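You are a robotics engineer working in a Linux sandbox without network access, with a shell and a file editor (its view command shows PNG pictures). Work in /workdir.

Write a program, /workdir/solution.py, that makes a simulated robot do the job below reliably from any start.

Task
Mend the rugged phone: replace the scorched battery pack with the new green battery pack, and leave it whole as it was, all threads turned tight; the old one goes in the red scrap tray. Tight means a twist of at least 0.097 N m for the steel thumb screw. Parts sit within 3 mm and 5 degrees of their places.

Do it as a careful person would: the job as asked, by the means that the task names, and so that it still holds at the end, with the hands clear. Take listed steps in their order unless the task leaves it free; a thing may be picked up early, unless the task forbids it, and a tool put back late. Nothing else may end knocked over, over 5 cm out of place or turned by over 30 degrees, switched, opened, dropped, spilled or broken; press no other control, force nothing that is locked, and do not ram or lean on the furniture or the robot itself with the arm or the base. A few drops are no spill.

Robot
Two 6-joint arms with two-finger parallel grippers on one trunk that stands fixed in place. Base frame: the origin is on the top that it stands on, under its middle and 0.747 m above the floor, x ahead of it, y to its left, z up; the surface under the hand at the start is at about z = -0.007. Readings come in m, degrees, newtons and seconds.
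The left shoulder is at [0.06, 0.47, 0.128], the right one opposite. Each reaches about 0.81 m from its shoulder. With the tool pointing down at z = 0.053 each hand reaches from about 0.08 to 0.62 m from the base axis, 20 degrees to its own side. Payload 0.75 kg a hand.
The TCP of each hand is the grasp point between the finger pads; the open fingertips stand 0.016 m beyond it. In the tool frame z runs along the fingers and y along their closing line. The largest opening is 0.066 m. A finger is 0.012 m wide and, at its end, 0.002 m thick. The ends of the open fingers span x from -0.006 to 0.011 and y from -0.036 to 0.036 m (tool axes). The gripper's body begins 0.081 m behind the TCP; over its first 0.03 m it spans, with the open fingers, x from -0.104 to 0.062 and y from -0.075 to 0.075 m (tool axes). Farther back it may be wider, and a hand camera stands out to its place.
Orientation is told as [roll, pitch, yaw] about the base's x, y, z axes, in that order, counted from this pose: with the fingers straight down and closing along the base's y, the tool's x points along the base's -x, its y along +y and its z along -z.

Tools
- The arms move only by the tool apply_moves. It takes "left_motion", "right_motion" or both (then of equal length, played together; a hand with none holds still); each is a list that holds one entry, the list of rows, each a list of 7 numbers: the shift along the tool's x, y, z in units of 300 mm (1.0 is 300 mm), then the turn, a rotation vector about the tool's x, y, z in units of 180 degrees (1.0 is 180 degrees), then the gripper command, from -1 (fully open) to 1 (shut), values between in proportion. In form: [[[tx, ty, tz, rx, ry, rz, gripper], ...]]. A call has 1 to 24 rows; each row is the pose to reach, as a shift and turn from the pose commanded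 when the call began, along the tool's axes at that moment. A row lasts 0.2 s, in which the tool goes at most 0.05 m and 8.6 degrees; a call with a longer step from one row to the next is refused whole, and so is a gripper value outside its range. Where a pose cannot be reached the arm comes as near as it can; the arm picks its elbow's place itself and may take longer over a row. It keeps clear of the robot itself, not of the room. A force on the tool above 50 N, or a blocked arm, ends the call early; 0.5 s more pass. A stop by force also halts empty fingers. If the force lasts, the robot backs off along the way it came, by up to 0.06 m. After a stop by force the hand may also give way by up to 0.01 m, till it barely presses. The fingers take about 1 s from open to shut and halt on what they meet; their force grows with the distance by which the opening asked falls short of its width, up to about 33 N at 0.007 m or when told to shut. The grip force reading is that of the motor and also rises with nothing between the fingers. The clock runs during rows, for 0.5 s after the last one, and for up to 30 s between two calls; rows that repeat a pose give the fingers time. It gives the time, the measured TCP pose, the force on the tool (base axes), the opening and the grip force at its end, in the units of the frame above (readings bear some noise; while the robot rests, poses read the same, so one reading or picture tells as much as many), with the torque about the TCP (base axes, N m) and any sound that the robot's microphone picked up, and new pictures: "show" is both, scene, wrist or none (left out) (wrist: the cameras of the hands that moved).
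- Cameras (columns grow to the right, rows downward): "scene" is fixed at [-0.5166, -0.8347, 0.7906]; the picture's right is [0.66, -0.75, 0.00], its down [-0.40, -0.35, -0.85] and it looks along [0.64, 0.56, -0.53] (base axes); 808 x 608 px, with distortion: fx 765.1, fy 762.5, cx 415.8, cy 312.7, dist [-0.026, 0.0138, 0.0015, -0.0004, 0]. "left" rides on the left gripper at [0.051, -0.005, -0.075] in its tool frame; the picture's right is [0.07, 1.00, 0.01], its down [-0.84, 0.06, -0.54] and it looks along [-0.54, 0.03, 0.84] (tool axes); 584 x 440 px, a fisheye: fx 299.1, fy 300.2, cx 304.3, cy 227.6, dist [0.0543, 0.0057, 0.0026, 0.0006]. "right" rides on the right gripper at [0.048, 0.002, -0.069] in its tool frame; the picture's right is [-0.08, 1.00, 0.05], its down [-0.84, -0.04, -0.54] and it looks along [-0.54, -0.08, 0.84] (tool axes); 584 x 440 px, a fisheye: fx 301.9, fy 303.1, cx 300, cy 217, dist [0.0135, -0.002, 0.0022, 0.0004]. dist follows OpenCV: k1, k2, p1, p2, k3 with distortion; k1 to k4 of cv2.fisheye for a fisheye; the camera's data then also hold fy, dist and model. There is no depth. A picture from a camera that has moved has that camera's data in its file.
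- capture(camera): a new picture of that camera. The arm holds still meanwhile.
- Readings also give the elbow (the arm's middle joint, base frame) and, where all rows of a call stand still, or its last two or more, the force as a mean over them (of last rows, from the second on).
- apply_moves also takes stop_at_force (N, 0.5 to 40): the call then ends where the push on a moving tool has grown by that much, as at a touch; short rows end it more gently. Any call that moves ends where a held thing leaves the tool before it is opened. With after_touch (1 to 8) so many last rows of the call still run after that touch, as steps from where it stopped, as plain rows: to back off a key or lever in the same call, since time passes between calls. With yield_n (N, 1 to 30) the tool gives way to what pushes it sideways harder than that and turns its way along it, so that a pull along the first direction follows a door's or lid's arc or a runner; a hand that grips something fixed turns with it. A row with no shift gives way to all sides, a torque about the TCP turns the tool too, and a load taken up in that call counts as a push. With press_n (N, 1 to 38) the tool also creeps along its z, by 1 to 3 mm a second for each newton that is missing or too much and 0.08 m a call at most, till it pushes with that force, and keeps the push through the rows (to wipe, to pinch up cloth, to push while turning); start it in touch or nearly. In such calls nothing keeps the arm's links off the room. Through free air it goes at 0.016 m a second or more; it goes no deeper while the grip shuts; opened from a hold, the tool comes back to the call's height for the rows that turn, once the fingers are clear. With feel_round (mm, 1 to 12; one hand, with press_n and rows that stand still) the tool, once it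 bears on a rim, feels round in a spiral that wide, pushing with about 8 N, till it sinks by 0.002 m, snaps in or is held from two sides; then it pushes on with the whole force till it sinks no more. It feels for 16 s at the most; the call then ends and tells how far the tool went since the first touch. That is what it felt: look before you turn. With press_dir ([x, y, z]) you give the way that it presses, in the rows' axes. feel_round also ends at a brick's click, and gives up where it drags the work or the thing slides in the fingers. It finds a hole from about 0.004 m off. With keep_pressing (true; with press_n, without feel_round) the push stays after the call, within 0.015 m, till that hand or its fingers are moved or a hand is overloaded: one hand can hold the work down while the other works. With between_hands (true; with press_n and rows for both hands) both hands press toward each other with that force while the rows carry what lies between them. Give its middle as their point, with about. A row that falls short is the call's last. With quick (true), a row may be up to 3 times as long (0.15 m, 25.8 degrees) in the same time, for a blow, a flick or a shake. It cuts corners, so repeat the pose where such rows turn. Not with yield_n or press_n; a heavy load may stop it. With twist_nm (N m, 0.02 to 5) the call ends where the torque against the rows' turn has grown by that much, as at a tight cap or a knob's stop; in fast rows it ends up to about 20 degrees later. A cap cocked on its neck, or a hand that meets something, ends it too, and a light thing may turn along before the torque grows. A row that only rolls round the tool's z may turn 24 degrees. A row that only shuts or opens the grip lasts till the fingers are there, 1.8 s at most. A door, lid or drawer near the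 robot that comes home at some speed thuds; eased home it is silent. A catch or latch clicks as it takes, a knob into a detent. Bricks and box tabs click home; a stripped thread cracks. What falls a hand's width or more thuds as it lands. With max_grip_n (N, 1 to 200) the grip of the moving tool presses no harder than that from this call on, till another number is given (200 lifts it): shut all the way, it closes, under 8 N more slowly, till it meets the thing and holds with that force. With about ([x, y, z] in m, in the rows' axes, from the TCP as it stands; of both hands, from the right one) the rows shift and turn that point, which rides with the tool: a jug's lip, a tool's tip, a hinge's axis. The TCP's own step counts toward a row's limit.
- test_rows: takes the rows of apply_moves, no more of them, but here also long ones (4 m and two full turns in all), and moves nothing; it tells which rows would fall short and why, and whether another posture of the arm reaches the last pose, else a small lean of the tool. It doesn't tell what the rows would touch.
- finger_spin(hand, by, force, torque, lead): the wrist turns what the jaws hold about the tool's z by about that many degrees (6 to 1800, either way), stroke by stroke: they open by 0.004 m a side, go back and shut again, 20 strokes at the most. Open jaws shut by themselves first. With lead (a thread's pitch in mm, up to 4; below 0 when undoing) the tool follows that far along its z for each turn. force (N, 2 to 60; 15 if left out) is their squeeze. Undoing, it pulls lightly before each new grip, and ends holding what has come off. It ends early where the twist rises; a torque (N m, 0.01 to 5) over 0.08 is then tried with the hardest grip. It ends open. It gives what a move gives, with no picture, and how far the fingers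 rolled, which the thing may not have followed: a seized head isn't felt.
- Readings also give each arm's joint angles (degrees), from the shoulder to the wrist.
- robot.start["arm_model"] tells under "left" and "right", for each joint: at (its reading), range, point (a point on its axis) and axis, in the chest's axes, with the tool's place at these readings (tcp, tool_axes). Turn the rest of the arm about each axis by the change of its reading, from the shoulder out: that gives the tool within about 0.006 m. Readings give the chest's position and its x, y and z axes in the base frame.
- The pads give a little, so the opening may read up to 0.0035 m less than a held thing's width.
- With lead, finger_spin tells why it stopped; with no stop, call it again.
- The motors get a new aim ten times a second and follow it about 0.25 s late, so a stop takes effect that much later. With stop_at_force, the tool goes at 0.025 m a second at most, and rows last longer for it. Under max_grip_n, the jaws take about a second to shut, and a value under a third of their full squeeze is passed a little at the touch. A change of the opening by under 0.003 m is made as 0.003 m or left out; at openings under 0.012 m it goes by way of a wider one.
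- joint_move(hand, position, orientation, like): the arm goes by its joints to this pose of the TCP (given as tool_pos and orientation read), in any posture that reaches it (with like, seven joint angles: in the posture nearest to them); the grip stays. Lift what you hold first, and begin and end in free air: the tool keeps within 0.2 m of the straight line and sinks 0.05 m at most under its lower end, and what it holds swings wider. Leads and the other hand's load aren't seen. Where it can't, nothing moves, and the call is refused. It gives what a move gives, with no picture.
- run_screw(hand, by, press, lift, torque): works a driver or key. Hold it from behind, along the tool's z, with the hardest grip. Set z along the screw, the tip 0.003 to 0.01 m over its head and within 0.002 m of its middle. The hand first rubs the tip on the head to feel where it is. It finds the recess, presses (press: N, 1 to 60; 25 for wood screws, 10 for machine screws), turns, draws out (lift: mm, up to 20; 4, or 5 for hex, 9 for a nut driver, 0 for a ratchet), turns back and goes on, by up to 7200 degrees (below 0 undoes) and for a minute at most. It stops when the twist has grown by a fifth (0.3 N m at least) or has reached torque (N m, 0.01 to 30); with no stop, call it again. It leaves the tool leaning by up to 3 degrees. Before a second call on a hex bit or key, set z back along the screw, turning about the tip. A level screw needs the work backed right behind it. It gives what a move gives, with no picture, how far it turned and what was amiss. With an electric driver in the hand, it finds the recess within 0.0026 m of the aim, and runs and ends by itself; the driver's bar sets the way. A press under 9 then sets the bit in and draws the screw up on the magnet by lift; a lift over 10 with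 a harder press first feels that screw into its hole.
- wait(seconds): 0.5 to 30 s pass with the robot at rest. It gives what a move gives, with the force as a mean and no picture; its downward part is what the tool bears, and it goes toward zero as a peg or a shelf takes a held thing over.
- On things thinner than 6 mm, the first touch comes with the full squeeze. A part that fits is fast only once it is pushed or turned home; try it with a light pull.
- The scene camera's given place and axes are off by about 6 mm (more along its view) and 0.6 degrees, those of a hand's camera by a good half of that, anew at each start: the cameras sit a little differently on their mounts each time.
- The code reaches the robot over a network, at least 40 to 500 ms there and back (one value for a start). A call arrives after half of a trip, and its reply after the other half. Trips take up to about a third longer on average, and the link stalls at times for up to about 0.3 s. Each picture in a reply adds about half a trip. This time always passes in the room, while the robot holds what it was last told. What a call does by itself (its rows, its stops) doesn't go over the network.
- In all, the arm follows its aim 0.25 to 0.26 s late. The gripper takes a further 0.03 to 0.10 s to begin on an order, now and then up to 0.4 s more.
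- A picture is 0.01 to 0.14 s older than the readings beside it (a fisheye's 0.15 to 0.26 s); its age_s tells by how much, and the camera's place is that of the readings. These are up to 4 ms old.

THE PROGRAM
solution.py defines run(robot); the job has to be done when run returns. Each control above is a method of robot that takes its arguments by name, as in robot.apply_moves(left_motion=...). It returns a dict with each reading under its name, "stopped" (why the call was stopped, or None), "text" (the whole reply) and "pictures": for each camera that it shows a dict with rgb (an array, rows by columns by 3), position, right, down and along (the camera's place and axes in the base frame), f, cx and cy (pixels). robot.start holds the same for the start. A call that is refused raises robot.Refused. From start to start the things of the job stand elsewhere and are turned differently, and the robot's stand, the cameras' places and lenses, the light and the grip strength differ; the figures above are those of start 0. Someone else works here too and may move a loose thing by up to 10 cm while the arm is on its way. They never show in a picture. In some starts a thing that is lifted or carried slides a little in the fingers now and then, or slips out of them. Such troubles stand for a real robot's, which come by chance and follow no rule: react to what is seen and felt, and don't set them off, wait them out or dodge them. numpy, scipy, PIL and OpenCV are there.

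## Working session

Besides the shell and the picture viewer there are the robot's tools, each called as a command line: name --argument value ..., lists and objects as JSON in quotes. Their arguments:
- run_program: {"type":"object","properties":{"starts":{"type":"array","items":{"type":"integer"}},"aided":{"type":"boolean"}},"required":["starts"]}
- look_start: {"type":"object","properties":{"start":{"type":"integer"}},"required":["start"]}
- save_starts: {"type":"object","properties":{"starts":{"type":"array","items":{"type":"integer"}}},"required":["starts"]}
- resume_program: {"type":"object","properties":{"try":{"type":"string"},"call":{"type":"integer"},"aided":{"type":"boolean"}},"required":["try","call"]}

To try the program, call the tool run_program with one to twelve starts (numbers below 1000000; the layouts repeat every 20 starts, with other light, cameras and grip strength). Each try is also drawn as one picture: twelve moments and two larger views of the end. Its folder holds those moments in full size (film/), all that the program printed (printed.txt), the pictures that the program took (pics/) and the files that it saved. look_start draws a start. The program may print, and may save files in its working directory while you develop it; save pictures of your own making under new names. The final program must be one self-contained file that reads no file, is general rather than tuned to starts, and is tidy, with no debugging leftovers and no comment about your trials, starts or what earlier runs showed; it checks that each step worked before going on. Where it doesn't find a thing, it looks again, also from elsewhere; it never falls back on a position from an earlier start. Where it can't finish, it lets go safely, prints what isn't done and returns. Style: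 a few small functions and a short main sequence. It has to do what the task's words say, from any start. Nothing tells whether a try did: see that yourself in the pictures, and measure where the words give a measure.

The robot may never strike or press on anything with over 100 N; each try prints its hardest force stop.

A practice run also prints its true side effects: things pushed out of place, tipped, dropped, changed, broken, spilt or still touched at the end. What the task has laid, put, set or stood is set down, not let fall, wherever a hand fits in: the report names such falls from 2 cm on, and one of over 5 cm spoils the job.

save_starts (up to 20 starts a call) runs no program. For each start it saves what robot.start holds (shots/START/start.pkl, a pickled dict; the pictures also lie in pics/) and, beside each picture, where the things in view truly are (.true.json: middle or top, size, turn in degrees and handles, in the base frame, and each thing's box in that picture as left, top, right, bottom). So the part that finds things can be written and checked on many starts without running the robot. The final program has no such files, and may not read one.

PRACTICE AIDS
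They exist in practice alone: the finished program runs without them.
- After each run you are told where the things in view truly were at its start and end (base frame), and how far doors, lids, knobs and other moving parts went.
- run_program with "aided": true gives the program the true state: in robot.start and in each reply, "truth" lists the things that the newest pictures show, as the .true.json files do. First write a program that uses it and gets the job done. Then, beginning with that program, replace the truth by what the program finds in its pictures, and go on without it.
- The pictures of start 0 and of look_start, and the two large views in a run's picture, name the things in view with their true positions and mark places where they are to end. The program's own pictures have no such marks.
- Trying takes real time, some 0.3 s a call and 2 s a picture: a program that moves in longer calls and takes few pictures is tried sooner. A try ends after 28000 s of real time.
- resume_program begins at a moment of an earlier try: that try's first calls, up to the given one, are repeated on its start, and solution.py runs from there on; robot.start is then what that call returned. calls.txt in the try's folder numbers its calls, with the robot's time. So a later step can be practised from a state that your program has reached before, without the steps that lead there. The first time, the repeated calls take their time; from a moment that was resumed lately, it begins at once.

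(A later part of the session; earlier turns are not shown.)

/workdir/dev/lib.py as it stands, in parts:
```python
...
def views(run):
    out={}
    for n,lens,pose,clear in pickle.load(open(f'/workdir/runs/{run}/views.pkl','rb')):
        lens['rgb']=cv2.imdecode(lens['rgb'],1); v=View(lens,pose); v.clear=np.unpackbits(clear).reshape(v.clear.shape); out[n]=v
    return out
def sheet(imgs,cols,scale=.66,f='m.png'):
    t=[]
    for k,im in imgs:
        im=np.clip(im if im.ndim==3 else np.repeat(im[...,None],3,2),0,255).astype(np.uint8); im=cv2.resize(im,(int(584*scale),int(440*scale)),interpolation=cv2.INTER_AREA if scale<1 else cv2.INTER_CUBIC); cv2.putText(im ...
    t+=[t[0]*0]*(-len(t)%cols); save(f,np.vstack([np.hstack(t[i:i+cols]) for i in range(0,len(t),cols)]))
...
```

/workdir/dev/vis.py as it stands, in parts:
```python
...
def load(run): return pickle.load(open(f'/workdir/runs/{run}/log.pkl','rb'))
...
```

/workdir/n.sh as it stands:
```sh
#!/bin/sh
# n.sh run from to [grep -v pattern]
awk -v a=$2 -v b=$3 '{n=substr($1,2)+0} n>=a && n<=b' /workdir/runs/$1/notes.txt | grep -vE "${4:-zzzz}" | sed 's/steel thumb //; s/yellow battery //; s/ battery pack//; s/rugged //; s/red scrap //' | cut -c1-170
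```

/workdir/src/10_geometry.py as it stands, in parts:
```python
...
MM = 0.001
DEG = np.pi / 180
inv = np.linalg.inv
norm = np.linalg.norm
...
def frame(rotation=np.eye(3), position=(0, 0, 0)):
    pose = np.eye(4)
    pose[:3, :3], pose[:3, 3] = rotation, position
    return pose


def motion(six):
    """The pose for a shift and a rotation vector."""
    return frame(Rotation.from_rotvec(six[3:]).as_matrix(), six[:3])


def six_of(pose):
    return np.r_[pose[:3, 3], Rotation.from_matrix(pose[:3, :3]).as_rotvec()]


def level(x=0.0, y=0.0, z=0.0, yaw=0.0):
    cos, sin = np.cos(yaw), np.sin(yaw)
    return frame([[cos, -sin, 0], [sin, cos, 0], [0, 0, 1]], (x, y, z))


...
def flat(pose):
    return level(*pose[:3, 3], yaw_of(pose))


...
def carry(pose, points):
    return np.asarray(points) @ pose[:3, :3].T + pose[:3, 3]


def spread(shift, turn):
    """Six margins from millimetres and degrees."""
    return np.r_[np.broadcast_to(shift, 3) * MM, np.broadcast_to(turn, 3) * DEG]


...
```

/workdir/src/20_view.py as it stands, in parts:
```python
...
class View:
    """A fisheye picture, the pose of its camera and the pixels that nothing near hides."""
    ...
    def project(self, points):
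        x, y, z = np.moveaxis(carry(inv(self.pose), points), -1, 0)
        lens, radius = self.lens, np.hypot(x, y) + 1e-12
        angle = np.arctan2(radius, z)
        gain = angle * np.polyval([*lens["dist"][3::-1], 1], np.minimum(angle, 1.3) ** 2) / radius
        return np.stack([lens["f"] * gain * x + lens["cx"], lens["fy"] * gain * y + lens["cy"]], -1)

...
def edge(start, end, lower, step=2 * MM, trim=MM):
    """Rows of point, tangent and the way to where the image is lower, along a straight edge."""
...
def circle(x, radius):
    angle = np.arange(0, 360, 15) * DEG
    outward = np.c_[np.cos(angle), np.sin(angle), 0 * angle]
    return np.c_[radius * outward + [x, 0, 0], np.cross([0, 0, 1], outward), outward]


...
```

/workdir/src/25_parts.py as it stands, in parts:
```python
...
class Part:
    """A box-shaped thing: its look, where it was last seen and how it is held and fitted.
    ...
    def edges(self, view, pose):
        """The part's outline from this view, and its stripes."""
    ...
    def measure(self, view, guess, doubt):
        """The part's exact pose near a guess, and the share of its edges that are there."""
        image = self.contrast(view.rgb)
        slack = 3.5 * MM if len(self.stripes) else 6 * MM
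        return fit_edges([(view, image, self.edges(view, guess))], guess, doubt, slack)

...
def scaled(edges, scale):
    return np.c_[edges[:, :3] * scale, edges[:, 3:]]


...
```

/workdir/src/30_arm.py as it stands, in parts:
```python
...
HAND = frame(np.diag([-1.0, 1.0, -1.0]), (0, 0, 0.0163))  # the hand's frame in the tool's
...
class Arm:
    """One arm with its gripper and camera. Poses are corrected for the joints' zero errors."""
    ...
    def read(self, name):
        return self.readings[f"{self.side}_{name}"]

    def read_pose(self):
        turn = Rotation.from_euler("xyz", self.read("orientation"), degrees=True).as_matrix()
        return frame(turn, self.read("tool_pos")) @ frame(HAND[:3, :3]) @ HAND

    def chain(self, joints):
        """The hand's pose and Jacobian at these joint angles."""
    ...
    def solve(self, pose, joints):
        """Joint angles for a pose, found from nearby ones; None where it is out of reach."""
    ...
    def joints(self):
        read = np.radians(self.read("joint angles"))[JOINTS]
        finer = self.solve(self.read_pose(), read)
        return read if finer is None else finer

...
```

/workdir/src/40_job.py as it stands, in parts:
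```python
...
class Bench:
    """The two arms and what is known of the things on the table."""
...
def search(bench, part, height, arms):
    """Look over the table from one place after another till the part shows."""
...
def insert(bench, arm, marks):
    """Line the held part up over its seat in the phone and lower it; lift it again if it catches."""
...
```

run_program --starts '[3,8,13]' --aided true

```text
start 3: the program ran to its end; ended at 1006 s after 757 calls; force stops 0; side effects: none; picture: runs/017_start3/film.png
truly, at the start (base frame, m): new green battery pack middle [0.368, 0.026, 0.003], turned 19.0 degrees; yellow battery cover middle [0.301, -0.12, 0.024], turned -93.0 degrees; steel thumb screw middle [0.304, -0.068, 0.028], turned -10.0 degrees; steel thumb screw middle [0.299, -0.171, 0.027], turned 38.0 degrees; red scrap tray top [0.254, -0.348, 0.001], turned -100.0 degrees; rugged phone middle [0.302, -0.108, 0.012], turned -93.0 degrees; leaflet middle [0.541, -0.051, 0.139], turned -94.0 degrees; red scrap tray middle [0.254, -0.348, 0.012], turned -100.0 degrees
truly, at the end (base frame, m): new green battery pack middle [0.19, 0.004, 0.003], turned -179.0 degrees; yellow battery cover middle [0.16, -0.238, 0.003], turned -93.0 degrees; steel thumb screw middle [0.162, -0.187, 0.01], turned -138.0 degrees; steel thumb screw middle [0.157, -0.29, 0.01], turned -77.0 degrees; scorched battery pack middle [0.26, -0.348, 0.007], turned -101.0 degrees; red scrap tray top [0.257, -0.348, 0.001], turned -100.0 degrees; red scrap tray middle [0.257, -0.348, 0.012], turned -100.0 degrees; screenless blue phone middle [0.315, 0.48, 0.021], turned -69.0 degrees; ribbed parts rest middle [0.362, 0.498, 0.007], turned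 -69.0 degrees; new white screen middle [0.403, 0.514, 0.018], turned -69.0 degrees; rugged phone middle [0.301, -0.109, 0.012], turned -93.0 degrees; red press pad middle [0.19, 0.636, 0.002], turned -143.0 degrees; leaflet middle [0.541, -0.051, 0.139], turned -94.0 degrees
Trouble: the new pack does not sit right
Trouble: the new pack does not sit right
Trouble: the new pack does not sit right
Trouble: the new pack does not sit right
Trouble: the fingers did not get round the new pack
Not done: fit the new pack, put the cover on, tighten the screws

start 8: the program ran to its end; ended at 1017 s after 760 calls; force stops 0; side effects: none; picture: runs/017_start8/film.png
truly, at the start (base frame, m): new green battery pack middle [0.242, 0.271, 0.002], turned 103.0 degrees; yellow battery cover middle [0.298, 0.057, 0.022], turned -83.0 degrees; steel thumb screw middle [0.292, 0.107, 0.025], turned 172.0 degrees; steel thumb screw middle [0.304, 0.006, 0.025], turned -83.0 degrees; red scrap tray top [0.312, -0.171, 0.0], turned -75.0 degrees; red scrap tray middle [0.312, -0.171, 0.01], turned -75.0 degrees; rugged phone middle [0.296, 0.068, 0.01], turned -83.0 degrees; leaflet middle [0.518, 0.16, 0.12], turned -84.0 degrees
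truly, at the end (base frame, m): new green battery pack middle [0.187, 0.003, 0.002], turned -180.0 degrees; yellow battery cover middle [0.159, 0.176, 0.001], turned -83.0 degrees; steel thumb screw middle [0.152, 0.226, 0.008], turned 23.0 degrees; steel thumb screw middle [0.164, 0.125, 0.008], turned 111.0 degrees; scorched battery pack middle [0.312, -0.169, 0.006], turned -74.0 degrees; red scrap tray top [0.312, -0.17, 0.0], turned -75.0 degrees; red scrap tray middle [0.312, -0.17, 0.01], turned -75.0 degrees; new white screen middle [0.315, 0.598, 0.016], turned -107.0 degrees; ribbed parts rest middle [0.271, 0.611, 0.005], turned -107.0 degrees; screenless blue phone middle [0.222, 0.625, 0.019], turned -107.0 degrees; rugged phone middle [0.296, 0.068, 0.01], turned -83.0 degrees; leaflet middle [0.518, 0.16, 0.12], turned -84.0 degrees
Trouble: stopped in row 7 (left hand): the held thing left the tool; the commanded pose is now the measured one
Trouble: stopped in row 5 (right hand): the held thing left the tool; the commanded pose is now the measured one
Trouble: the fingers did not get round the new pack
Trouble: the fingers did not get round the new pack
Trouble: the new pack does not sit right
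Trouble: the new pack does not sit right
Trouble: the fingers did not get round the new pack
Not done: fit the new pack, put the cover on, tighten the screws

start 13: the program ran to its end; ended at 736 s after 486 calls; force stops 0; side effects: mend phone was pushed out of place; picture: runs/017_start13/film.png
truly, at the start (base frame, m): new green battery pack middle [0.222, -0.038, -0.003], turned -156.0 degrees; yellow battery cover middle [0.346, -0.101, 0.019], turned -96.0 degrees; steel thumb screw middle [0.351, -0.047, 0.022], turned -96.0 degrees; steel thumb screw middle [0.341, -0.154, 0.023], turned -21.0 degrees; red scrap tray top [0.302, -0.336, -0.005], turned -96.0 degrees; leaflet middle [0.536, 0.017, 0.122], turned -90.0 degrees; rugged phone middle [0.347, -0.088, 0.007], turned -96.0 degrees; red scrap tray middle [0.302, -0.336, 0.006], turned -96.0 degrees; screenless blue phone middle [0.343, 0.417, 0.012], turned -43.0 degrees
truly, at the end (base frame, m): new green battery pack middle [0.222, -0.038, -0.003], turned -156.0 degrees; yellow battery cover middle [0.13, -0.124, -0.003], turned -134.0 degrees; steel thumb screw middle [0.388, -0.272, 0.0], turned 17.0 degrees; steel thumb screw middle [-0.044, -0.241, 0.0], turned -160.0 degrees; scorched battery pack middle [0.301, -0.338, 0.001], turned -94.0 degrees; red scrap tray top [0.302, -0.338, -0.005], turned -96.0 degrees; red scrap tray middle [0.302, -0.338, 0.006], turned -96.0 degrees; screenless blue phone middle [0.343, 0.417, 0.012], turned -43.0 degrees; ribbed parts rest middle [0.377, 0.453, 0.0], turned -43.0 degrees; new white screen middle [0.407, 0.485, 0.01], turned -43.0 degrees; rugged phone middle [0.345, -0.067, 0.018], turned -85.0 degrees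; red press pad middle [0.309, 0.7, -0.004], turned -43.0 degrees
Trouble: the fingers did not get round the screw
Trouble: stopped in row 8 (right hand): the held thing left the tool; the commanded pose is now the measured one
Trouble: the phone is not in its place
Trouble: the phone is not in its place
Trouble: the phone is not in its place
Trouble: the phone is not in its place
Trouble: the phone is not in its place
Not done: fit the new pack, put the cover on, tighten the screws
```

```bash
cd /workdir && ./n.sh 017_start13 45 400 'zzz|see |hold|ink|phone <|stroke' | head -90
```

```text
[51]   lower <-1.7 -0.7 11.0|-0.2 0.1 0.1> [0.3, 1.3, 2.8]
[52]   lower <-2.5 -0.1 5.4|-0.1 0.2 0.0> [0.9, 0.8, 2.7]
[53]   lower <-2.1 -0.1 0.3|-0.0 0.5 0.1> [-2.9, -3.3, 0.9]
[127] pull <-54.4 0.3 4.7|0.3 -0.2 0.2> 0.9747 29.14
[129] pull <-54.9 0.8 7.5|0.3 -0.3 0.0> 0.9828 32.03
[129]    TRUE pulled new green [(0.222, -0.038, -0.003, -156.0, 0)]
[129]    TRUE pulled cover [(0.347, -0.1, 0.019, -96.0, 0)]
[129]    TRUE pulled screw [(0.352, -0.047, 0.022, -95.0, 0), (0.341, -0.155, 0.028, -153.0, 0)]
[129]    TRUE pulled tray [(0.302, -0.336, 0.006, -96.0, 0)]
[129]    TRUE pulled phone [(0.348, -0.088, 0.007, -96.0, 0)]
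[134]    TRUE left screw cover [(0.347, -0.1, 0.019, -95.0, 0)]
[134]    TRUE left screw screw [(0.352, -0.046, 0.022, -95.0, 0), (0.342, -0.154, 0.025, -154.0, 0)]
[134]    TRUE left screw phone [(0.348, -0.088, 0.007, -95.0, 0)]
[140]   lower <-0.7 -0.7 12.1|0.1 0.3 -0.2> [-2.2, -3.2, 0.1]
[141]   lower <1.2 -1.8 11.4|-0.2 -0.1 -0.2> [1.0, -0.1, 2.6]
[142]   lower <1.7 -1.9 5.1|-0.2 -0.2 -0.1> [1.4, 1.9, 2.6]
[143]   lower <2.4 -1.9 4.1|-0.2 -0.4 -0.2> [0.6, 0.7, 1.8]
[143] TROUBLE the fingers did not get round the screw
[154]   lower <0.4 -0.3 11.7|-0.3 -0.1 0.1> [0.1, 0.8, 2.4]
[155]   lower <0.2 -0.0 7.3|-0.2 -0.1 0.1> [0.2, 1.3, 3.7]
[156]   lower <0.8 -0.2 3.7|-0.1 -0.1 0.1> [0.9, 1.1, 2.1]
[157]   lower <0.6 -0.2 -0.5|-0.2 -0.1 0.1> [0.2, 0.8, 2.8]
[237] pull <-54.0 -0.3 4.7|-0.8 0.2 0.1> 0.9785 29.34
[239] pull <-53.6 -0.4 8.9|-0.6 0.2 0.2> 0.9783 33.54
[239]    TRUE pulled cover [(0.347, -0.1, 0.019, -96.0, 0)]
[239]    TRUE pulled screw [(0.352, -0.047, 0.022, -95.0, 0), (0.342, -0.154, 0.03, 71.0, 0)]
[239]    TRUE pulled phone [(0.348, -0.088, 0.007, -96.0, 0)]
[244]    TRUE left screw cover [(0.346, -0.101, 0.019, -95.0, 0)]
[244]    TRUE left screw screw [(0.352, -0.047, 0.022, -95.0, 0), (0.342, -0.155, 0.025, 71.0, 0)]
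[244]    TRUE left screw phone [(0.348, -0.089, 0.007, -95.0, 0)]
[251]   lower <-0.8 -0.1 13.1|0.2 0.0 0.1> [-1.0, -0.1, 2.3]
[252]   lower <-0.5 0.2 9.8|0.2 0.0 0.1> [-0.3, -0.4, 2.1]
[253]   lower <-0.2 -0.3 6.3|0.2 -0.1 0.1> [0.5, 0.9, 2.3]
[254]   lower <-0.7 -0.0 2.0|0.1 -0.1 0.1> [0.4, 0.7, 2.7]
[346] pull <55.5 0.5 4.6|0.3 -0.0 -0.5> 0.9778 29.42
[348] pull <56.4 -0.8 9.8|0.0 -0.4 -0.1> 0.9778 34.93
[348]    TRUE pulled cover [(0.347, -0.099, 0.019, -96.0, 0)]
[348]    TRUE pulled screw [(0.353, -0.045, 0.031, 128.0, 1), (0.341, -0.154, 0.025, 72.0, 0)]
[353]    TRUE left screw cover [(0.347, -0.102, 0.019, -96.0, 0)]
[353]    TRUE left screw screw [(0.351, -0.047, 0.025, 130.0, 0), (0.341, -0.155, 0.025, 73.0, 0)]
[353]    TRUE left screw phone [(0.347, -0.089, 0.007, -95.0, 0)]
[353] === next ['take the cover off'] t 560.2
[361] place cover <204.0 -219.6 1.7|0.0 0.0 84.6> 0
[371]   lower <0.3 -0.4 11.2|-0.3 -0.3 -0.1> [1.1, 0.6, 3.0]
[372]   lower <0.5 -0.4 7.0|-0.3 -0.3 -0.1> [0.9, 0.3, 3.1]
[373]   lower <0.5 -0.7 2.3|-0.3 -0.3 -0.1> [0.2, 0.1, 2.6]
[374] grasp <0.5 -0.9 2.3|-0.3 -0.3 -0.1>
[377]    TRUE picked cover [(0.346, -0.103, 0.031, -95.0, 1)]
[377]    TRUE picked screw [(0.351, -0.049, 0.034, 130.0, 4), (0.341, -0.156, 0.035, 72.0, 1)]
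[377]    TRUE picked phone [(0.347, -0.089, 0.013, -95.0, 4)]
[379] TEXT ['stopped in row 8 (right hand): the held thing left the tool; the commanded pose is now the measured one'] F 1.421
[379] TROUBLE stopped in row 8 (right hand): the held thing left the tool; the commanded pose is now the measured one
[380]    TRUE trouble cover [(0.13, -0.124, -0.003, -134.0, 0)]
[380]    TRUE trouble screw [(0.388, -0.272, 0.0, 17.0, 90), (-0.044, -0.241, 0.0, -160.0, 90)]
[380]    TRUE trouble tray [(0.302, -0.338, 0.006, -96.0, 0)]
[380]    TRUE trouble phone [(0.345, -0.067, 0.018, -85.0, 0)]
[380]    TRUE trouble scorched [(0.239, -0.141, -0.003, -8.0, 180)]
[391] === next ['put the scorched pack in the tray'] t 607.5
```

View /workdir/runs/017_start13/film.png

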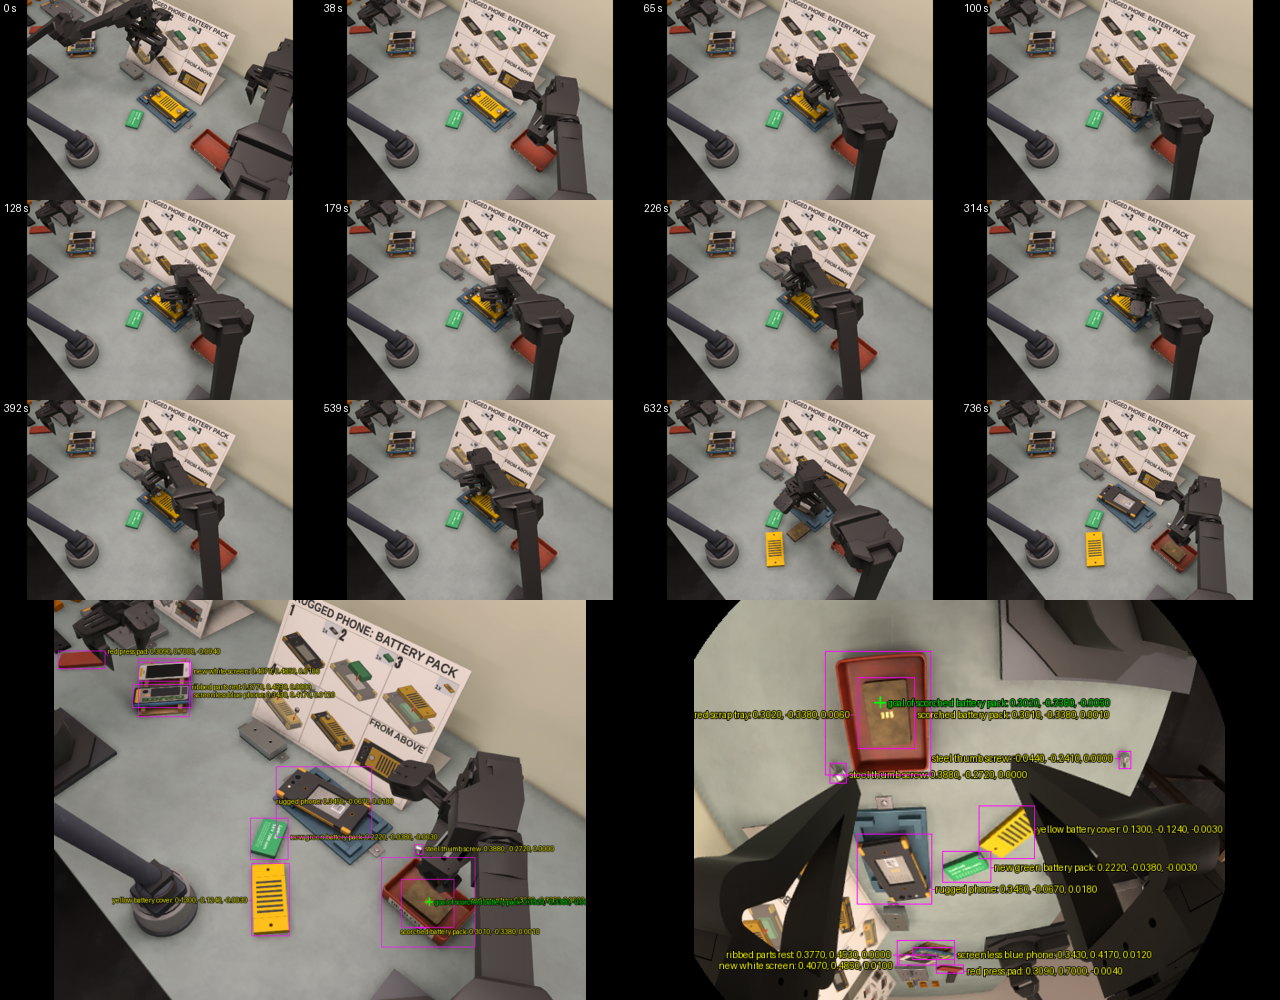

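```bash
cd /workdir && cat > dev/jit.py <<'E'
exec(open('/workdir/dev/lib.py').read())
def series(run, side):
    start, log = pickle.load(open(f'/workdir/runs/{run}/log.pkl','rb'))
    arm = Arm(None, side, dict(start)); cmd = arm.read_pose(); out=[]
    for i,(n,kw,o) in enumerate(log):
        if n!='apply_moves': continue
        arm.readings.update(o)
        if side+'_motion' not in kw: continue
        r=np.array(kw[side+'_motion'][0][-1][:6])*([.3]*3+[np.pi]*3)
        cmd=cmd@inv(HAND)@motion(r)@HAND
        if o['stopped']: cmd=arm.read_pose()
        q=arm.joints(); aim=arm.solve(cmd,q); P,J=arm.chain(q)
        F=np.array(arm.read('contact_force')); T=np.array(arm.read('torque'))+np.cross(P[:3,2]*.0163,F)
        out.append((i+1,q,aim,-J.T@np.r_[F,T],bool(o['stopped']),norm(r),cmd,P))
    return out
if __name__=='__main__':
    np.set_printoptions(precision=2)
    S=series(sys.argv[1],sys.argv[2])
    for k,(i,q,aim,tau,st,r,c,P) in enumerate(S):
        if int(sys.argv[3])<=i<=int(sys.argv[4]): print(i,'dq',(q-S[k-1][1])[:5]/DEG,'lead',(aim-q)[:5]/DEG,'tau',tau[:5],'S' if st else '')
E
python dev/jit.py 017_start13 right 12 56; python dev/jit.py 017_start13 right 134 157
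```

```text
13 dq [ 12.71  21.5  -16.61   0.03  -3.55] lead [-0.21  0.61 -0.72  0.92 -0.32] tau [-0.07 -0.49 -1.96 -0.01 -1.01] 
15 dq [  2.18  31.78 -34.57   0.28   2.1 ] lead [ 0.04  0.25 -0.99  0.65  0.16] tau [ 0.28 -1.41 -3.07  0.21 -1.67] 
17 dq [-3.39  3.15  0.21  1.36 -4.19] lead [-0.54  0.28 -0.65  0.98 -0.06] tau [-0.15 -0.25 -1.65 -0.04 -1.27] 
19 dq [ 6.79 -1.63  3.6   0.4  -1.8 ] lead [ 0.09 -1.16  0.1   0.78  0.06] tau [0.57 0.2  2.59 0.21 1.9 ] 
21 dq [-3.5   3.47  5.31 -0.07 -8.69] lead [-0.32 -0.13  0.63  0.83 -0.12] tau [-0.1   1.5   1.31 -0.16  0.22] 
22 dq [ 0.01  0.13  0.84  0.01 -0.96] lead [-0.28 -0.19  0.74  0.94 -0.07] tau [ 0.02  0.82  0.37 -0.07 -0.13] 
24 dq [-0.03 -0.06 -0.97  0.05  1.34] lead [-0.1  -1.52  0.37  0.79 -0.52] tau [ 0.16 -1.47 -1.45  0.06 -0.37] 
25 dq [-1.28 -9.32 15.04  0.12 -5.97] lead [-0.3  -1.3   0.5   0.81 -0.07] tau [0.07 0.45 2.64 0.   1.54] 
27 dq [-20.28 -42.83  22.62   0.18  19.45] lead [-0.71 -0.23  0.27  0.59  0.43] tau [ 0.02  0.14  1.63 -0.06  1.  ] 
42 dq [ 17.87  14.72 -11.62  -0.15  -1.66] lead [ 0.12  0.63 -0.96  0.5   0.13] tau [ 0.14 -0.39 -1.89  0.09 -1.03] 
44 dq [ -0.35  29.48 -13.8   -0.13 -15.82] lead [-0.03 -0.07 -0.39  0.52 -0.21] tau [-0.41 -0.47 -2.23 -0.04 -1.42] 
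46 dq [ 0.35  1.53  2.71 -0.11 -4.74] lead [ 0.19 -0.13  0.79  0.72 -0.4 ] tau [0.15 1.   0.87 0.1  0.11] 
48 dq [-0.01 -0.    0.03  0.   -0.02] lead [ 0.2  -0.12  0.76  0.72 -0.37] tau [0.43 1.11 0.89 0.18 0.1 ] 
49 dq [ 0.    0.05  0.76  0.01 -0.82] lead [-0.42  0.03  0.51  0.81 -0.24] tau [0.36 0.44 0.42 0.04 0.02] 
50 dq [-0.02  0.01  0.07 -0.17 -0.54] lead [-0.19 -0.58 -0.    0.4   0.08] tau [-0.17 -0.04  0.92 -0.24  0.57] 
51 dq [-0.3   0.33  0.25  0.02 -0.08] lead [-0.31  0.29  0.32  0.83 -0.04] tau [-0.26  1.19  1.07 -0.14  0.16] 
52 dq [ 0.02  0.38  0.61 -0.05 -0.91] lead [0.09 0.33 0.16 0.88 0.06] tau [0.01 1.2  1.1  0.04 0.22] 
53 dq [ 0.07  0.69  0.01 -0.09 -0.4 ] lead [-0.02  0.07 -0.03  0.98 -0.34] tau [ 0.01 -0.11 -1.4  -0.   -1.  ] 
54 dq [-0.04  0.12 -0.04  0.19  0.13] lead [ 0.02 -0.05  0.01  0.82 -0.46] tau [-0.37 -0.07 -1.93 -0.11 -1.22] 
55 dq [-0.14  0.01 -0.05  0.22 -0.35] lead [-0.02 -0.71  0.18  0.56 -0.24] tau [ 0.08 -0.06  0.34  0.04  0.26] 
56 dq [-0.   -0.07  0.11  0.23  0.05] lead [-0.16 -0.64  0.02  0.74 -0.39] tau [-0.53 -0.63 -1.28 -0.12 -0.58] 
135 dq [  7.42  17.06 -28.76  -1.15  11.82] lead [ 0.07  0.39 -1.23  0.73  0.41] tau [ 0.13 -0.71 -2.71  0.06 -1.93] 
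137 dq [-0.03  1.73  2.27  0.35 -3.94] lead [ 0.1   0.37 -0.39  0.95  0.49] tau [ 0.43  0.79  0.43  0.15 -0.07] 
139 dq [0.02 0.15 0.13 0.13 0.13] lead [ 0.09  0.22 -0.52  0.82  0.36] tau [-0.03  0.36 -0.6   0.01 -0.62] 
140 dq [ 0.    0.39 -0.04 -0.18 -0.23] lead [ 0.13  0.04 -0.09  0.68 -0.22] tau [-0.07 -0.29 -1.12  0.01 -0.85] 
141 dq [ 0.03  0.1  -0.04 -0.08 -0.55] lead [ 0.1  -0.13  0.31  0.91 -0.25] tau [0.42 1.31 0.83 0.22 0.04] 
142 dq [-0.    0.42  0.5   0.06 -1.01] lead [ 0.06 -0.02  0.16  0.91  0.18] tau [0.02 1.41 1.31 0.06 0.36] 
143 dq [-0.01  0.05  0.12  0.1  -0.35] lead [ 0.08 -0.3   0.37  0.78 -0.06] tau [0.04 0.93 0.71 0.03 0.12] 
146 dq [-0.06 -0.92 -4.56 -0.05  5.92] lead [-0.11 -1.76 -0.24  0.76 -0.28] tau [-0.27 -2.07 -0.97 -0.1   0.22] 
147 dq [ 0.02 -0.2   0.06  0.09 -0.04] lead [-0.13 -1.56 -0.3   0.67 -0.24] tau [ 0.13 -1.48 -0.45  0.1   0.31] 
148 dq [ -7.39 -19.04  29.61   0.04 -10.74] lead [-0.14 -1.44  0.67  0.62 -0.19] tau [-0.15  0.18  2.39 -0.05  1.54] 
150 dq [ 0.24  1.77  2.58 -0.07 -4.19] lead [ 0.44  0.22  0.41  0.61 -0.22] tau [0.41 0.83 0.77 0.19 0.11] 
152 dq [ 0.17  0.03  0.07  0.   -0.1 ] lead [ 0.26  0.19  0.34  0.61 -0.13] tau [-0.03  0.8   0.52 -0.04  0.04] 
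153 dq [-0.02  0.72 -0.33 -0.07  0.06] lead [-0.19  0.13 -0.17  0.71 -0.57] tau [ 0.24 -0.62 -2.57  0.1  -1.53] 
154 dq [ 0.02  0.16  0.6  -0.16 -1.24] lead [-0.16  0.19  0.49  0.93 -0.31] tau [-0.15  0.98  0.78 -0.18  0.05] 
155 dq [-0.04  0.36  0.37  0.1  -0.68] lead [-0.16  0.17  0.42  0.91 -0.27] tau [-0.27  1.59  1.3  -0.2   0.17] 
156 dq [ 0.02  0.41  0.13  0.01 -0.54] lead [-0.1   0.11  0.59  0.88 -0.38] tau [ 0.04  0.94  0.99 -0.11  0.23] 
157 dq [ 0.03  0.31  0.42 -0.08 -0.79] lead [-0.16  0.16  0.45  0.95 -0.24] tau [-0.1   1.19  0.94 -0.11  0.1 ] 
```

```bash
cd /workdir && cat > /tmp/j2.py <<'E'
import sys; sys.path.insert(0,'/workdir/dev')
from jit import *
np.set_printoptions(precision=2)
for run in ('017_start3','017_start8','017_start13'):
  for side in ('left','right'):
    S=series(run,side)
    if len(S)<60: continue
    seg=np.cumsum([s[4] for s in S]); q=np.array([s[1] for s in S]); lead=np.array([s[2]-s[1] for s in S])/DEG; dq=np.diff(q,axis=0,prepend=q[:1])/DEG
    P=np.array([s[7] for s in S]); r=norm(P[:,:2,3]-[.06,.47 if side=='left' else -.47],axis=1)
    out=[]
    for j in range(6):
        m=(abs(dq[:,j])>.35)&~np.array([s[4] for s in S]); sg=np.sign(dq[:,j]); big=abs(dq[:,j])>3
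        X=np.c_[sg,sg*big,sg*(r-.4),r-.4,P[:,2,3],np.cos(q[:,5]),np.sin(q[:,5]),np.eye(seg.max()+1)[seg]][m]
        c=np.linalg.lstsq(np.r_[X,np.eye(X.shape[1])*.02],np.r_[lead[m,j],np.zeros(X.shape[1])],rcond=None)[0]; e=lead[m,j]-X@c
        out.append('%.2f%+.2f r%+.1f g%+.1f s%.2f'%(c[0],c[1],c[2],c[3],1.48*np.median(abs(e))))
    print(run[4:],side[0],len(S),' | '.join(out[:5]))
E
python /tmp/j2.py
```

```text
start3 r 526 0.29+0.04 r+0.3 g-0.8 s0.13 | 0.63-0.17 r+1.0 g-2.2 s0.15 | 0.44-0.02 r+0.1 g+0.6 s0.23 | 0.03+0.20 r+0.4 g+1.4 s0.15 | 0.07+0.03 r-0.1 g-0.5 s0.22
start8 l 524 0.39-0.07 r+0.1 g-1.4 s0.16 | 0.59-0.04 r+1.3 g-2.1 s0.18 | 0.39+0.07 r-0.5 g+0.3 s0.28 | 0.01-0.00 r+0.4 g+2.0 s0.15 | -0.04+0.15 r-0.1 g-1.0 s0.26
start8 r 74 0.21+0.06 r-0.5 g-1.3 s0.20 | 0.75-0.03 r+0.4 g-2.5 s0.28 | 0.53+0.19 r-0.5 g+2.3 s0.27 | 0.11-0.00 r+0.1 g+3.5 s0.12 | 0.07+0.05 r+1.5 g-1.4 s0.26
start13 r 384 0.18+0.01 r+0.1 g-0.6 s0.17 | 0.68-0.06 r+1.7 g-2.4 s0.14 | 0.37+0.08 r-0.4 g+0.3 s0.28 | -0.00-0.00 r+0.4 g+1.4 s0.21 | -0.00+0.04 r-0.5 g-0.3 s0.22
```

```bash
cd /workdir && for r in 017_start3 017_start8; do grep -E 'cal ' runs/$r/notes.txt | tail -1; grep -E 'see new|seated|grasp|TROUBLE|TRUE.*new' runs/$r/notes.txt | sed 's/ battery pack//' | cut -c1-100 | head -40; done
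```

```text
[35] cal <297.9 -123.0 28.8|0.0 0.0 87.1> 0.9811 [ 0.01 -0.01 -0.04  0.97  0.01  1.02] [ 0.45  0.05  0.08 -1.62  1.3  -4.  ] 0.5322
[37] see new pack <367.3 22.7 8.1|2.0 1.5 18.0> score 0.6297 share 1
[131]    TRUE pulled new green [(0.368, 0.026, 0.003, 19.0, 0)]
[254] grasp <2.7 -0.5 0.7|-0.0 -0.5 -0.1>
[285] grasp <0.7 0.4 -0.9|-0.2 -0.5 0.0>
[311] see new pack <364.9 22.9 6.4|-1.6 -1.6 19.0> score 0.798 share 0.9737
[321] see new pack <365.0 22.9 7.2|1.2 1.0 -160.9> score 0.805 share 0.9737
[323] see new pack <364.5 22.4 7.5|1.7 1.0 -161.0> score 0.7665 share 0.9561
[327] see new pack <364.3 22.6 7.7|0.9 1.1 -161.0> score 0.7423 share 0.9211
[327] grasp <-0.1 -0.9 -0.7|-0.4 -0.1 0.1>
[330]    TRUE picked new green [(0.367, 0.029, 0.016, 19.0, 1)]
[335] see new pack <187.1 -1.1 48.6|-0.8 -0.1 -0.2> score 0.6817 share 0.9551
[344]    TRUE released new green [(0.192, 0.0, 0.003, -179.0, 0)]
[348] see new pack <188.3 -1.3 6.2|0.1 -1.3 0.4> score 0.8106 share 1
[360] see new pack <189.0 -2.0 7.0|0.1 0.6 0.4> score 0.8317 share 1
[362] see new pack <189.9 -2.3 7.7|0.0 0.8 0.3> score 0.7932 share 0.9825
[365] see new pack <189.6 -2.3 7.7|-0.2 0.8 0.4> score 0.7983 share 1
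[368] see new pack <189.9 -2.1 8.1|-0.0 1.2 0.3> score 0.778 share 0.9912
[368] grasp <-0.9 0.2 0.1|-0.1 -0.2 0.0>
[371]    TRUE picked new green [(0.193, -0.001, 0.017, -180.0, 0)]
[375] see new pack <297.4 -123.6 43.9|-0.2 -0.6 86.8> score 0.6706 share 0.8444
[379] see new pack <297.5 -122.9 34.7|0.2 -0.0 87.3> score 0.6726 share 0.8889
[382] see new pack <298.7 -122.8 26.8|-0.3 0.2 87.0> score 0.672 share 0.9
[382]    TRUE lowered new green [(0.303, -0.12, 0.021, -93.0, 0)]
[386]    TRUE released new green [(0.301, -0.12, 0.021, -93.0, 0)]
[389] see new pack <298.1 -122.6 27.6|-0.3 2.4 87.1> score 0.8298 share 1
[389] seated? <0.3 -0.2 1.9|-0.4 2.5 0.0>
[389] TROUBLE the new pack does not sit right
[394] see new pack <298.3 -122.7 27.7|-0.1 2.4 87.0> score 0.837 share 1
[394] seated? <0.3 -0.2 1.9|-0.1 2.4 -0.1>
[404] see new pack <297.6 -122.5 26.2|-0.3 0.5 87.0> score 0.8164 share 1
[406] see new pack <297.6 -122.3 26.4|-0.0 0.6 87.2> score 0.7981 share 0.9825
[411] see new pack <297.5 -122.2 26.0|-0.2 0.7 87.2> score 0.7872 share 0.9912
[414] see new pack <297.5 -122.1 25.7|-0.4 0.6 87.2> score 0.7714 share 0.9298
[414] grasp <0.1 -1.1 2.1|-0.2 -0.2 0.0>
[417]    TRUE picked new green [(0.303, -0.119, 0.039, -93.0, 0)]
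[421] see new pack <189.1 -0.9 43.2|-0.2 -0.9 -0.5> score 0.6613 share 0.9444
[430]    TRUE released new green [(0.191, 0.004, 0.003, -179.0, 0)]
[434] see new pack <187.1 0.9 6.2|-0.6 -2.0 0.4> score 0.8099 share 1
[447] see new pack <188.5 1.3 7.2|0.1 0.4 0.4> score 0.8361 share 1
[449] see new pack <188.7 1.2 7.7|0.5 0.6 0.4> score 0.8058 share 1
[38] cal <299.7 54.0 28.0|0.0 0.0 96.5> 0.9687 [-0.73 -0.19 -0.17  2.38 -0.31  2.91] [ 0.85  0.24 -0.05 -2.4  -0.   -2.47] 0.5877
[41] see new pack <244.9 268.5 5.4|0.0 -0.0 103.3> score 0.9032 share 1
[170]    TRUE pulled new green [(0.242, 0.271, 0.002, 103.0, 0)]
[297] grasp <-2.0 1.8 -1.1|0.1 0.1 0.2>
[337] grasp <0.7 0.0 2.3|0.0 -0.2 0.1>
[339] TROUBLE stopped in row 7 (left hand): the held thing left the tool; the commanded pose is now 
[367] grasp <1.1 0.3 -0.7|0.1 -0.1 -0.2>
[400] grasp <-0.3 0.7 1.3|0.4 0.0 0.2>
[404] TROUBLE stopped in row 5 (right hand): the held thing left the tool; the commanded pose is now
[427] grasp <0.5 0.9 0.0|0.3 -0.1 0.1>
[454] see new pack <245.5 267.4 5.7|-0.2 -1.0 103.4> score 0.9047 share 1
[467] see new pack <244.5 268.2 6.6|0.8 -0.6 -76.9> score 0.8763 share 1
[469] see new pack <244.5 268.9 6.8|0.5 -1.3 -76.9> score 0.8549 share 1
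[473] see new pack <244.2 268.5 6.9|0.5 -1.2 -76.9> score 0.8517 share 1
[476] see new pack <244.0 268.8 7.2|0.5 -1.3 -76.9> score 0.8332 share 1
[476] grasp <-0.7 0.7 4.3|0.1 0.3 0.1>
[476] TROUBLE the fingers did not get round the new pack
[483] see new pack <245.2 267.6 5.7|0.1 0.9 -76.9> score 0.9077 share 1
[496] see new pack <244.2 268.2 6.7|0.7 -0.6 -76.9> score 0.8752 share 1
[498] see new pack <244.2 268.7 6.9|0.5 -1.3 -76.8> score 0.8592 share 1
[507] see new pack <244.0 268.6 7.0|0.4 -1.1 -76.8> score 0.8518 share 1
[516] see new pack <244.3 267.4 7.1|0.5 -1.4 -76.7> score 0.845 share 1
[519] see new pack <244.3 268.9 7.2|0.4 -1.3 -76.9> score 0.8353 share 1
[519] grasp <-1.2 0.6 4.1|-0.2 0.3 0.3>
[519] TROUBLE the fingers did not get round the new pack
[526] see new pack <245.0 267.5 5.7|-0.2 1.1 -76.9> score 0.9112 share 1
[543] see new pack <244.3 268.2 6.5|0.7 -0.7 -76.9> score 0.8705 share 1
[545] see new pack <244.1 268.9 6.6|0.4 -1.4 -76.8> score 0.8557 share 1
[550] see new pack <244.1 268.7 7.0|0.5 -1.2 -76.9> score 0.8527 share 1
[553] see new pack <244.2 268.9 7.1|0.5 -1.1 -76.9> score 0.8258 share 1
[553] grasp <1.2 1.6 2.1|0.2 -0.2 0.3>
[556]    TRUE picked new green [(0.24, 0.272, 0.021, 103.0, 0)]
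[561] see new pack <298.9 57.5 40.7|-0.3 0.4 96.2> score 0.7117 share 1
[565] see new pack <299.8 54.1 33.9|-0.3 -0.1 96.8> score 0.7222 share 0.9556
[568] see new pack <299.0 53.7 26.3|-0.4 0.4 96.5> score 0.7243 share 0.9889
[568]    TRUE lowered new green [(0.297, 0.056, 0.019, -84.0, 0)]
[575] see new pack <298.7 53.5 28.0|-0.1 -1.1 96.5> score 0.8904 share 1
[575] seated? <-0.3 0.3 3.1|0.2 -1.2 -0.0>
[575] TROUBLE the new pack does not sit right
[580] see new pack <299.0 53.8 28.0|-0.1 -1.0 96.5> score 0.9041 share 1
[580] seated? <-0.2 0.2 3.1|0.4 -1.0 -0.0>
```

```bash
cd /workdir && cat >> dev/lib.py <<'E'
import re
def parse_pose(s):
    v=[float(x) for x in re.search(r'<(.*?)>',s).group(1).replace('|',' ').split()]
    return frame(Rotation.from_euler('xyz',v[3:],degrees=True).as_matrix(),np.array(v[:3])*MM)
def notes(run): return [(int(l[1:l.index(']')]),l[l.index(']')+2:].rstrip()) for l in open(f'/workdir/runs/{run}/notes.txt') if l.startswith('[')]
def cal(run):
    l=[l for n,l in notes(run) if l.startswith('cal ')][-1]; return parse_pose(l),float(l.split('>')[1].split()[0])
def crop(v,pose,edges,size=(584,440),img=None,margin=15):
    p=v.project(carry(pose,edges[:,:3])); lo,hi=p.min(0)-margin,p.max(0)+margin; k=min(np.array(size)/(hi-lo))
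    im=cv2.warpAffine(v.rgb if img is None else np.repeat(img[...,None],3,2),np.array([[k,0,-k*lo[0]],[0,k,-k*lo[1]]]),size,flags=cv2.INTER_CUBIC)
    for q in (p-lo)*k: cv2.circle(im,tuple(int(round(x)) for x in q),1,(255,0,255),-1)
    return im
E
cat > /tmp/e.py <<'E'
exec(open('/workdir/dev/lib.py').read())
b=Bench(_Rb); T=[]
for run,ks in (('017_start8',(469,568,575)),('017_start3',(362,406,389))):
    V=views(run); N=notes(run); b.new.scale=cal(run)[1]
    for k in ks:
        P=parse_pose([l for n,l in N if n==k and l.startswith('see new')][0]); T.append((k,crop(V[k],P,b.new.edges(V[k],P))))
sheet(T,3,1)
E
python /tmp/e.py
```

```text
(no output)
```

View /workdir/pics/m.png

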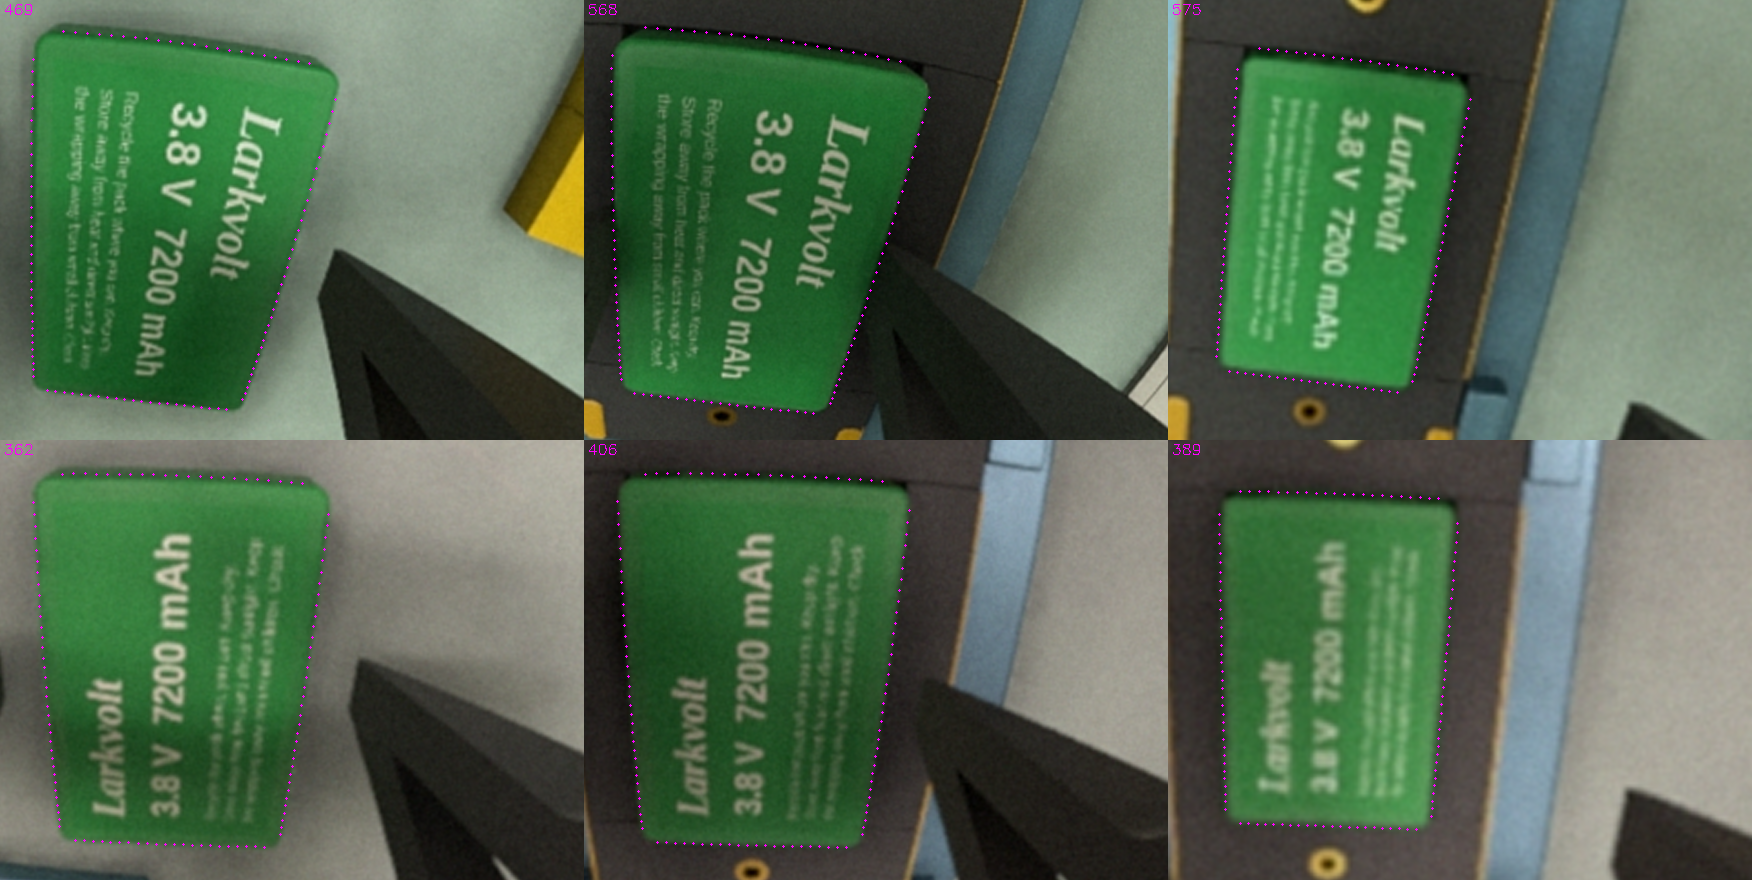

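```bash
cd /workdir && cat > /tmp/col.py <<'E'
exec(open('/workdir/dev/lib.py').read())
D=[]
for run in sys.argv[1:]:
    V=views(run); N=notes(run); C,s=cal(run); held={n for n,l in N if l.startswith('hold')}; cnt={}
    for n,l in N:
        for kind,pre in (('new','see new'),('old','see scorched')):
            if l.startswith(pre) and n not in held and float(l.split()[-1])>.6 and float(l.split()[-3])>.4:
                P=parse_pose(l); d=norm((P-V[n].pose)[:3,3])
                bay=norm((P-C)[:2,3])<.004; z=C[2,3]-(.003 if bay else .021)*s
                if d>.24 or (kind=='old' and not bay): continue
                key=(kind,bay,d>.17); cnt[key]=cnt.get(key,0)+1
                if cnt[key]<=5: D.append((run,key,n,V[n].lens,V[n].pose,V[n].clear,P,z,s))
pickle.dump(D,open('/tmp/packs.pkl','wb')); print(len(D))
E
python /tmp/col.py 016_start0 016_start1 016_start2 017_start3 017_start8
cat > /tmp/e.py <<'E'
exec(open('/workdir/dev/lib.py').read())
np.set_printoptions(precision=1)
D=pickle.load(open('/tmp/packs.pkl','rb'))
def edges(self, view, pose):
    eye = carry(inv(pose), view.pose[:3, 3]) / self.scale; edges=[]
    for outward in np.array([(1, 0, 0), (-1, 0, 0), (0, 1, 0), (0, -1, 0)]):
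        half, along = abs(outward) @ self.nominal / 2, np.cross([0, 0, 1], outward)
        middle = outward * (half - self.rounding) - [0, 0, self.rounding]
        normal = np.cross(middle - eye, along); normal/=norm(normal)
        el=max(np.arcsin(normal[2]),EL*DEG)
        middle = middle + self.rounding * (np.cos(el)*outward+[0,0,np.sin(el)])
        reach = along * (self.nominal / 2 - self.rounding)
        edges.append(edge(middle - reach, middle + reach, outward))
    return scaled(np.vstack(edges), self.scale)
Part.edges=edges
def test(kind,size,rnd,con):
    p=Part('p',size,'green',con,rnd); R={}
    for run,key,n,lens,pose,clear,P,z,s in D:
        if key[0]!=kind: continue
        v=View(lens,pose); v.clear=clear; p.scale=s
        if P[:3,0]@pose[:3,1]>0: P=P@level(yaw=np.pi)
        Q,sh=p.measure(v,flat(P),spread(10,3)); e=six_of(inv(flat(Q))@Q)
        R.setdefault(key,[]).append(((Q[2,3]-z)/MM,e[3]/DEG,e[4]/DEG,sh*100))
    for k in sorted(R): print('  ',k,len(R[k]),np.mean(R[k],0),np.std(R[k],0),np.min(R[k],0)[3])
if __name__=='__main__':
  for EL,rnd in ((30,2.5),(0,0)):
    print(EL,rnd); test('new',(76,48,12),rnd,lambda c:c[...,1]-c[...,0]);test('old',(76,48,12),rnd,lambda c:2*np.minimum(c[...,0]-c[...,2],2*(1.7*c[...,1]-c[...,0])))
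E
python /tmp/e.py
```

```text
97
30 2.5
   ('new', np.False_, np.False_) 24 [  1.9   0.2  -0.2 100. ] [0.8 0.3 0.2 0. ] 100.0
   ('new', np.False_, np.True_) 18 [  2.4  -0.   -0.3 100. ] [0.5 0.4 0.3 0.2] 99.10714285714286
   ('new', np.True_, np.False_) 15 [ 1.8  0.1 -0.  99.6] [0.4 0.3 0.1 0.5] 98.21428571428571
   ('new', np.True_, np.True_) 16 [  3.6   0.   -0.4 100. ] [0.5 0.3 0.2 0. ] 100.0
   ('old', np.True_, np.False_) 18 [ 1.8  0.1 -0.1 98.6] [0.5 0.2 0.2 1.7] 93.75
   ('old', np.True_, np.True_) 6 [ 2.7  0.3 -0.4 99.7] [0.2 0.3 0.2 0.4] 99.10714285714286
0 0
   ('new', np.False_, np.False_) 24 [-0.6  0.3  0.3 94.4] [0.9 0.3 0.2 0.8] 93.54838709677419
   ('new', np.False_, np.True_) 18 [-1.3 -0.   0.3 95.9] [0.5 0.4 0.3 0.7] 94.35483870967742
   ('new', np.True_, np.False_) 15 [-0.8  0.1  0.5 93.8] [0.3 0.3 0.1 0.7] 92.74193548387096
   ('new', np.True_, np.True_) 16 [-0.2  0.1  0.2 96.6] [0.4 0.3 0.2 1.4] 94.35483870967742
   ('old', np.True_, np.False_) 18 [-0.7  0.1  0.3 92.9] [0.5 0.2 0.2 1.6] 89.51612903225806
   ('old', np.True_, np.True_) 6 [-1.   0.3  0.2 96.4] [0.1 0.3 0.2 0.8] 95.16129032258065
```

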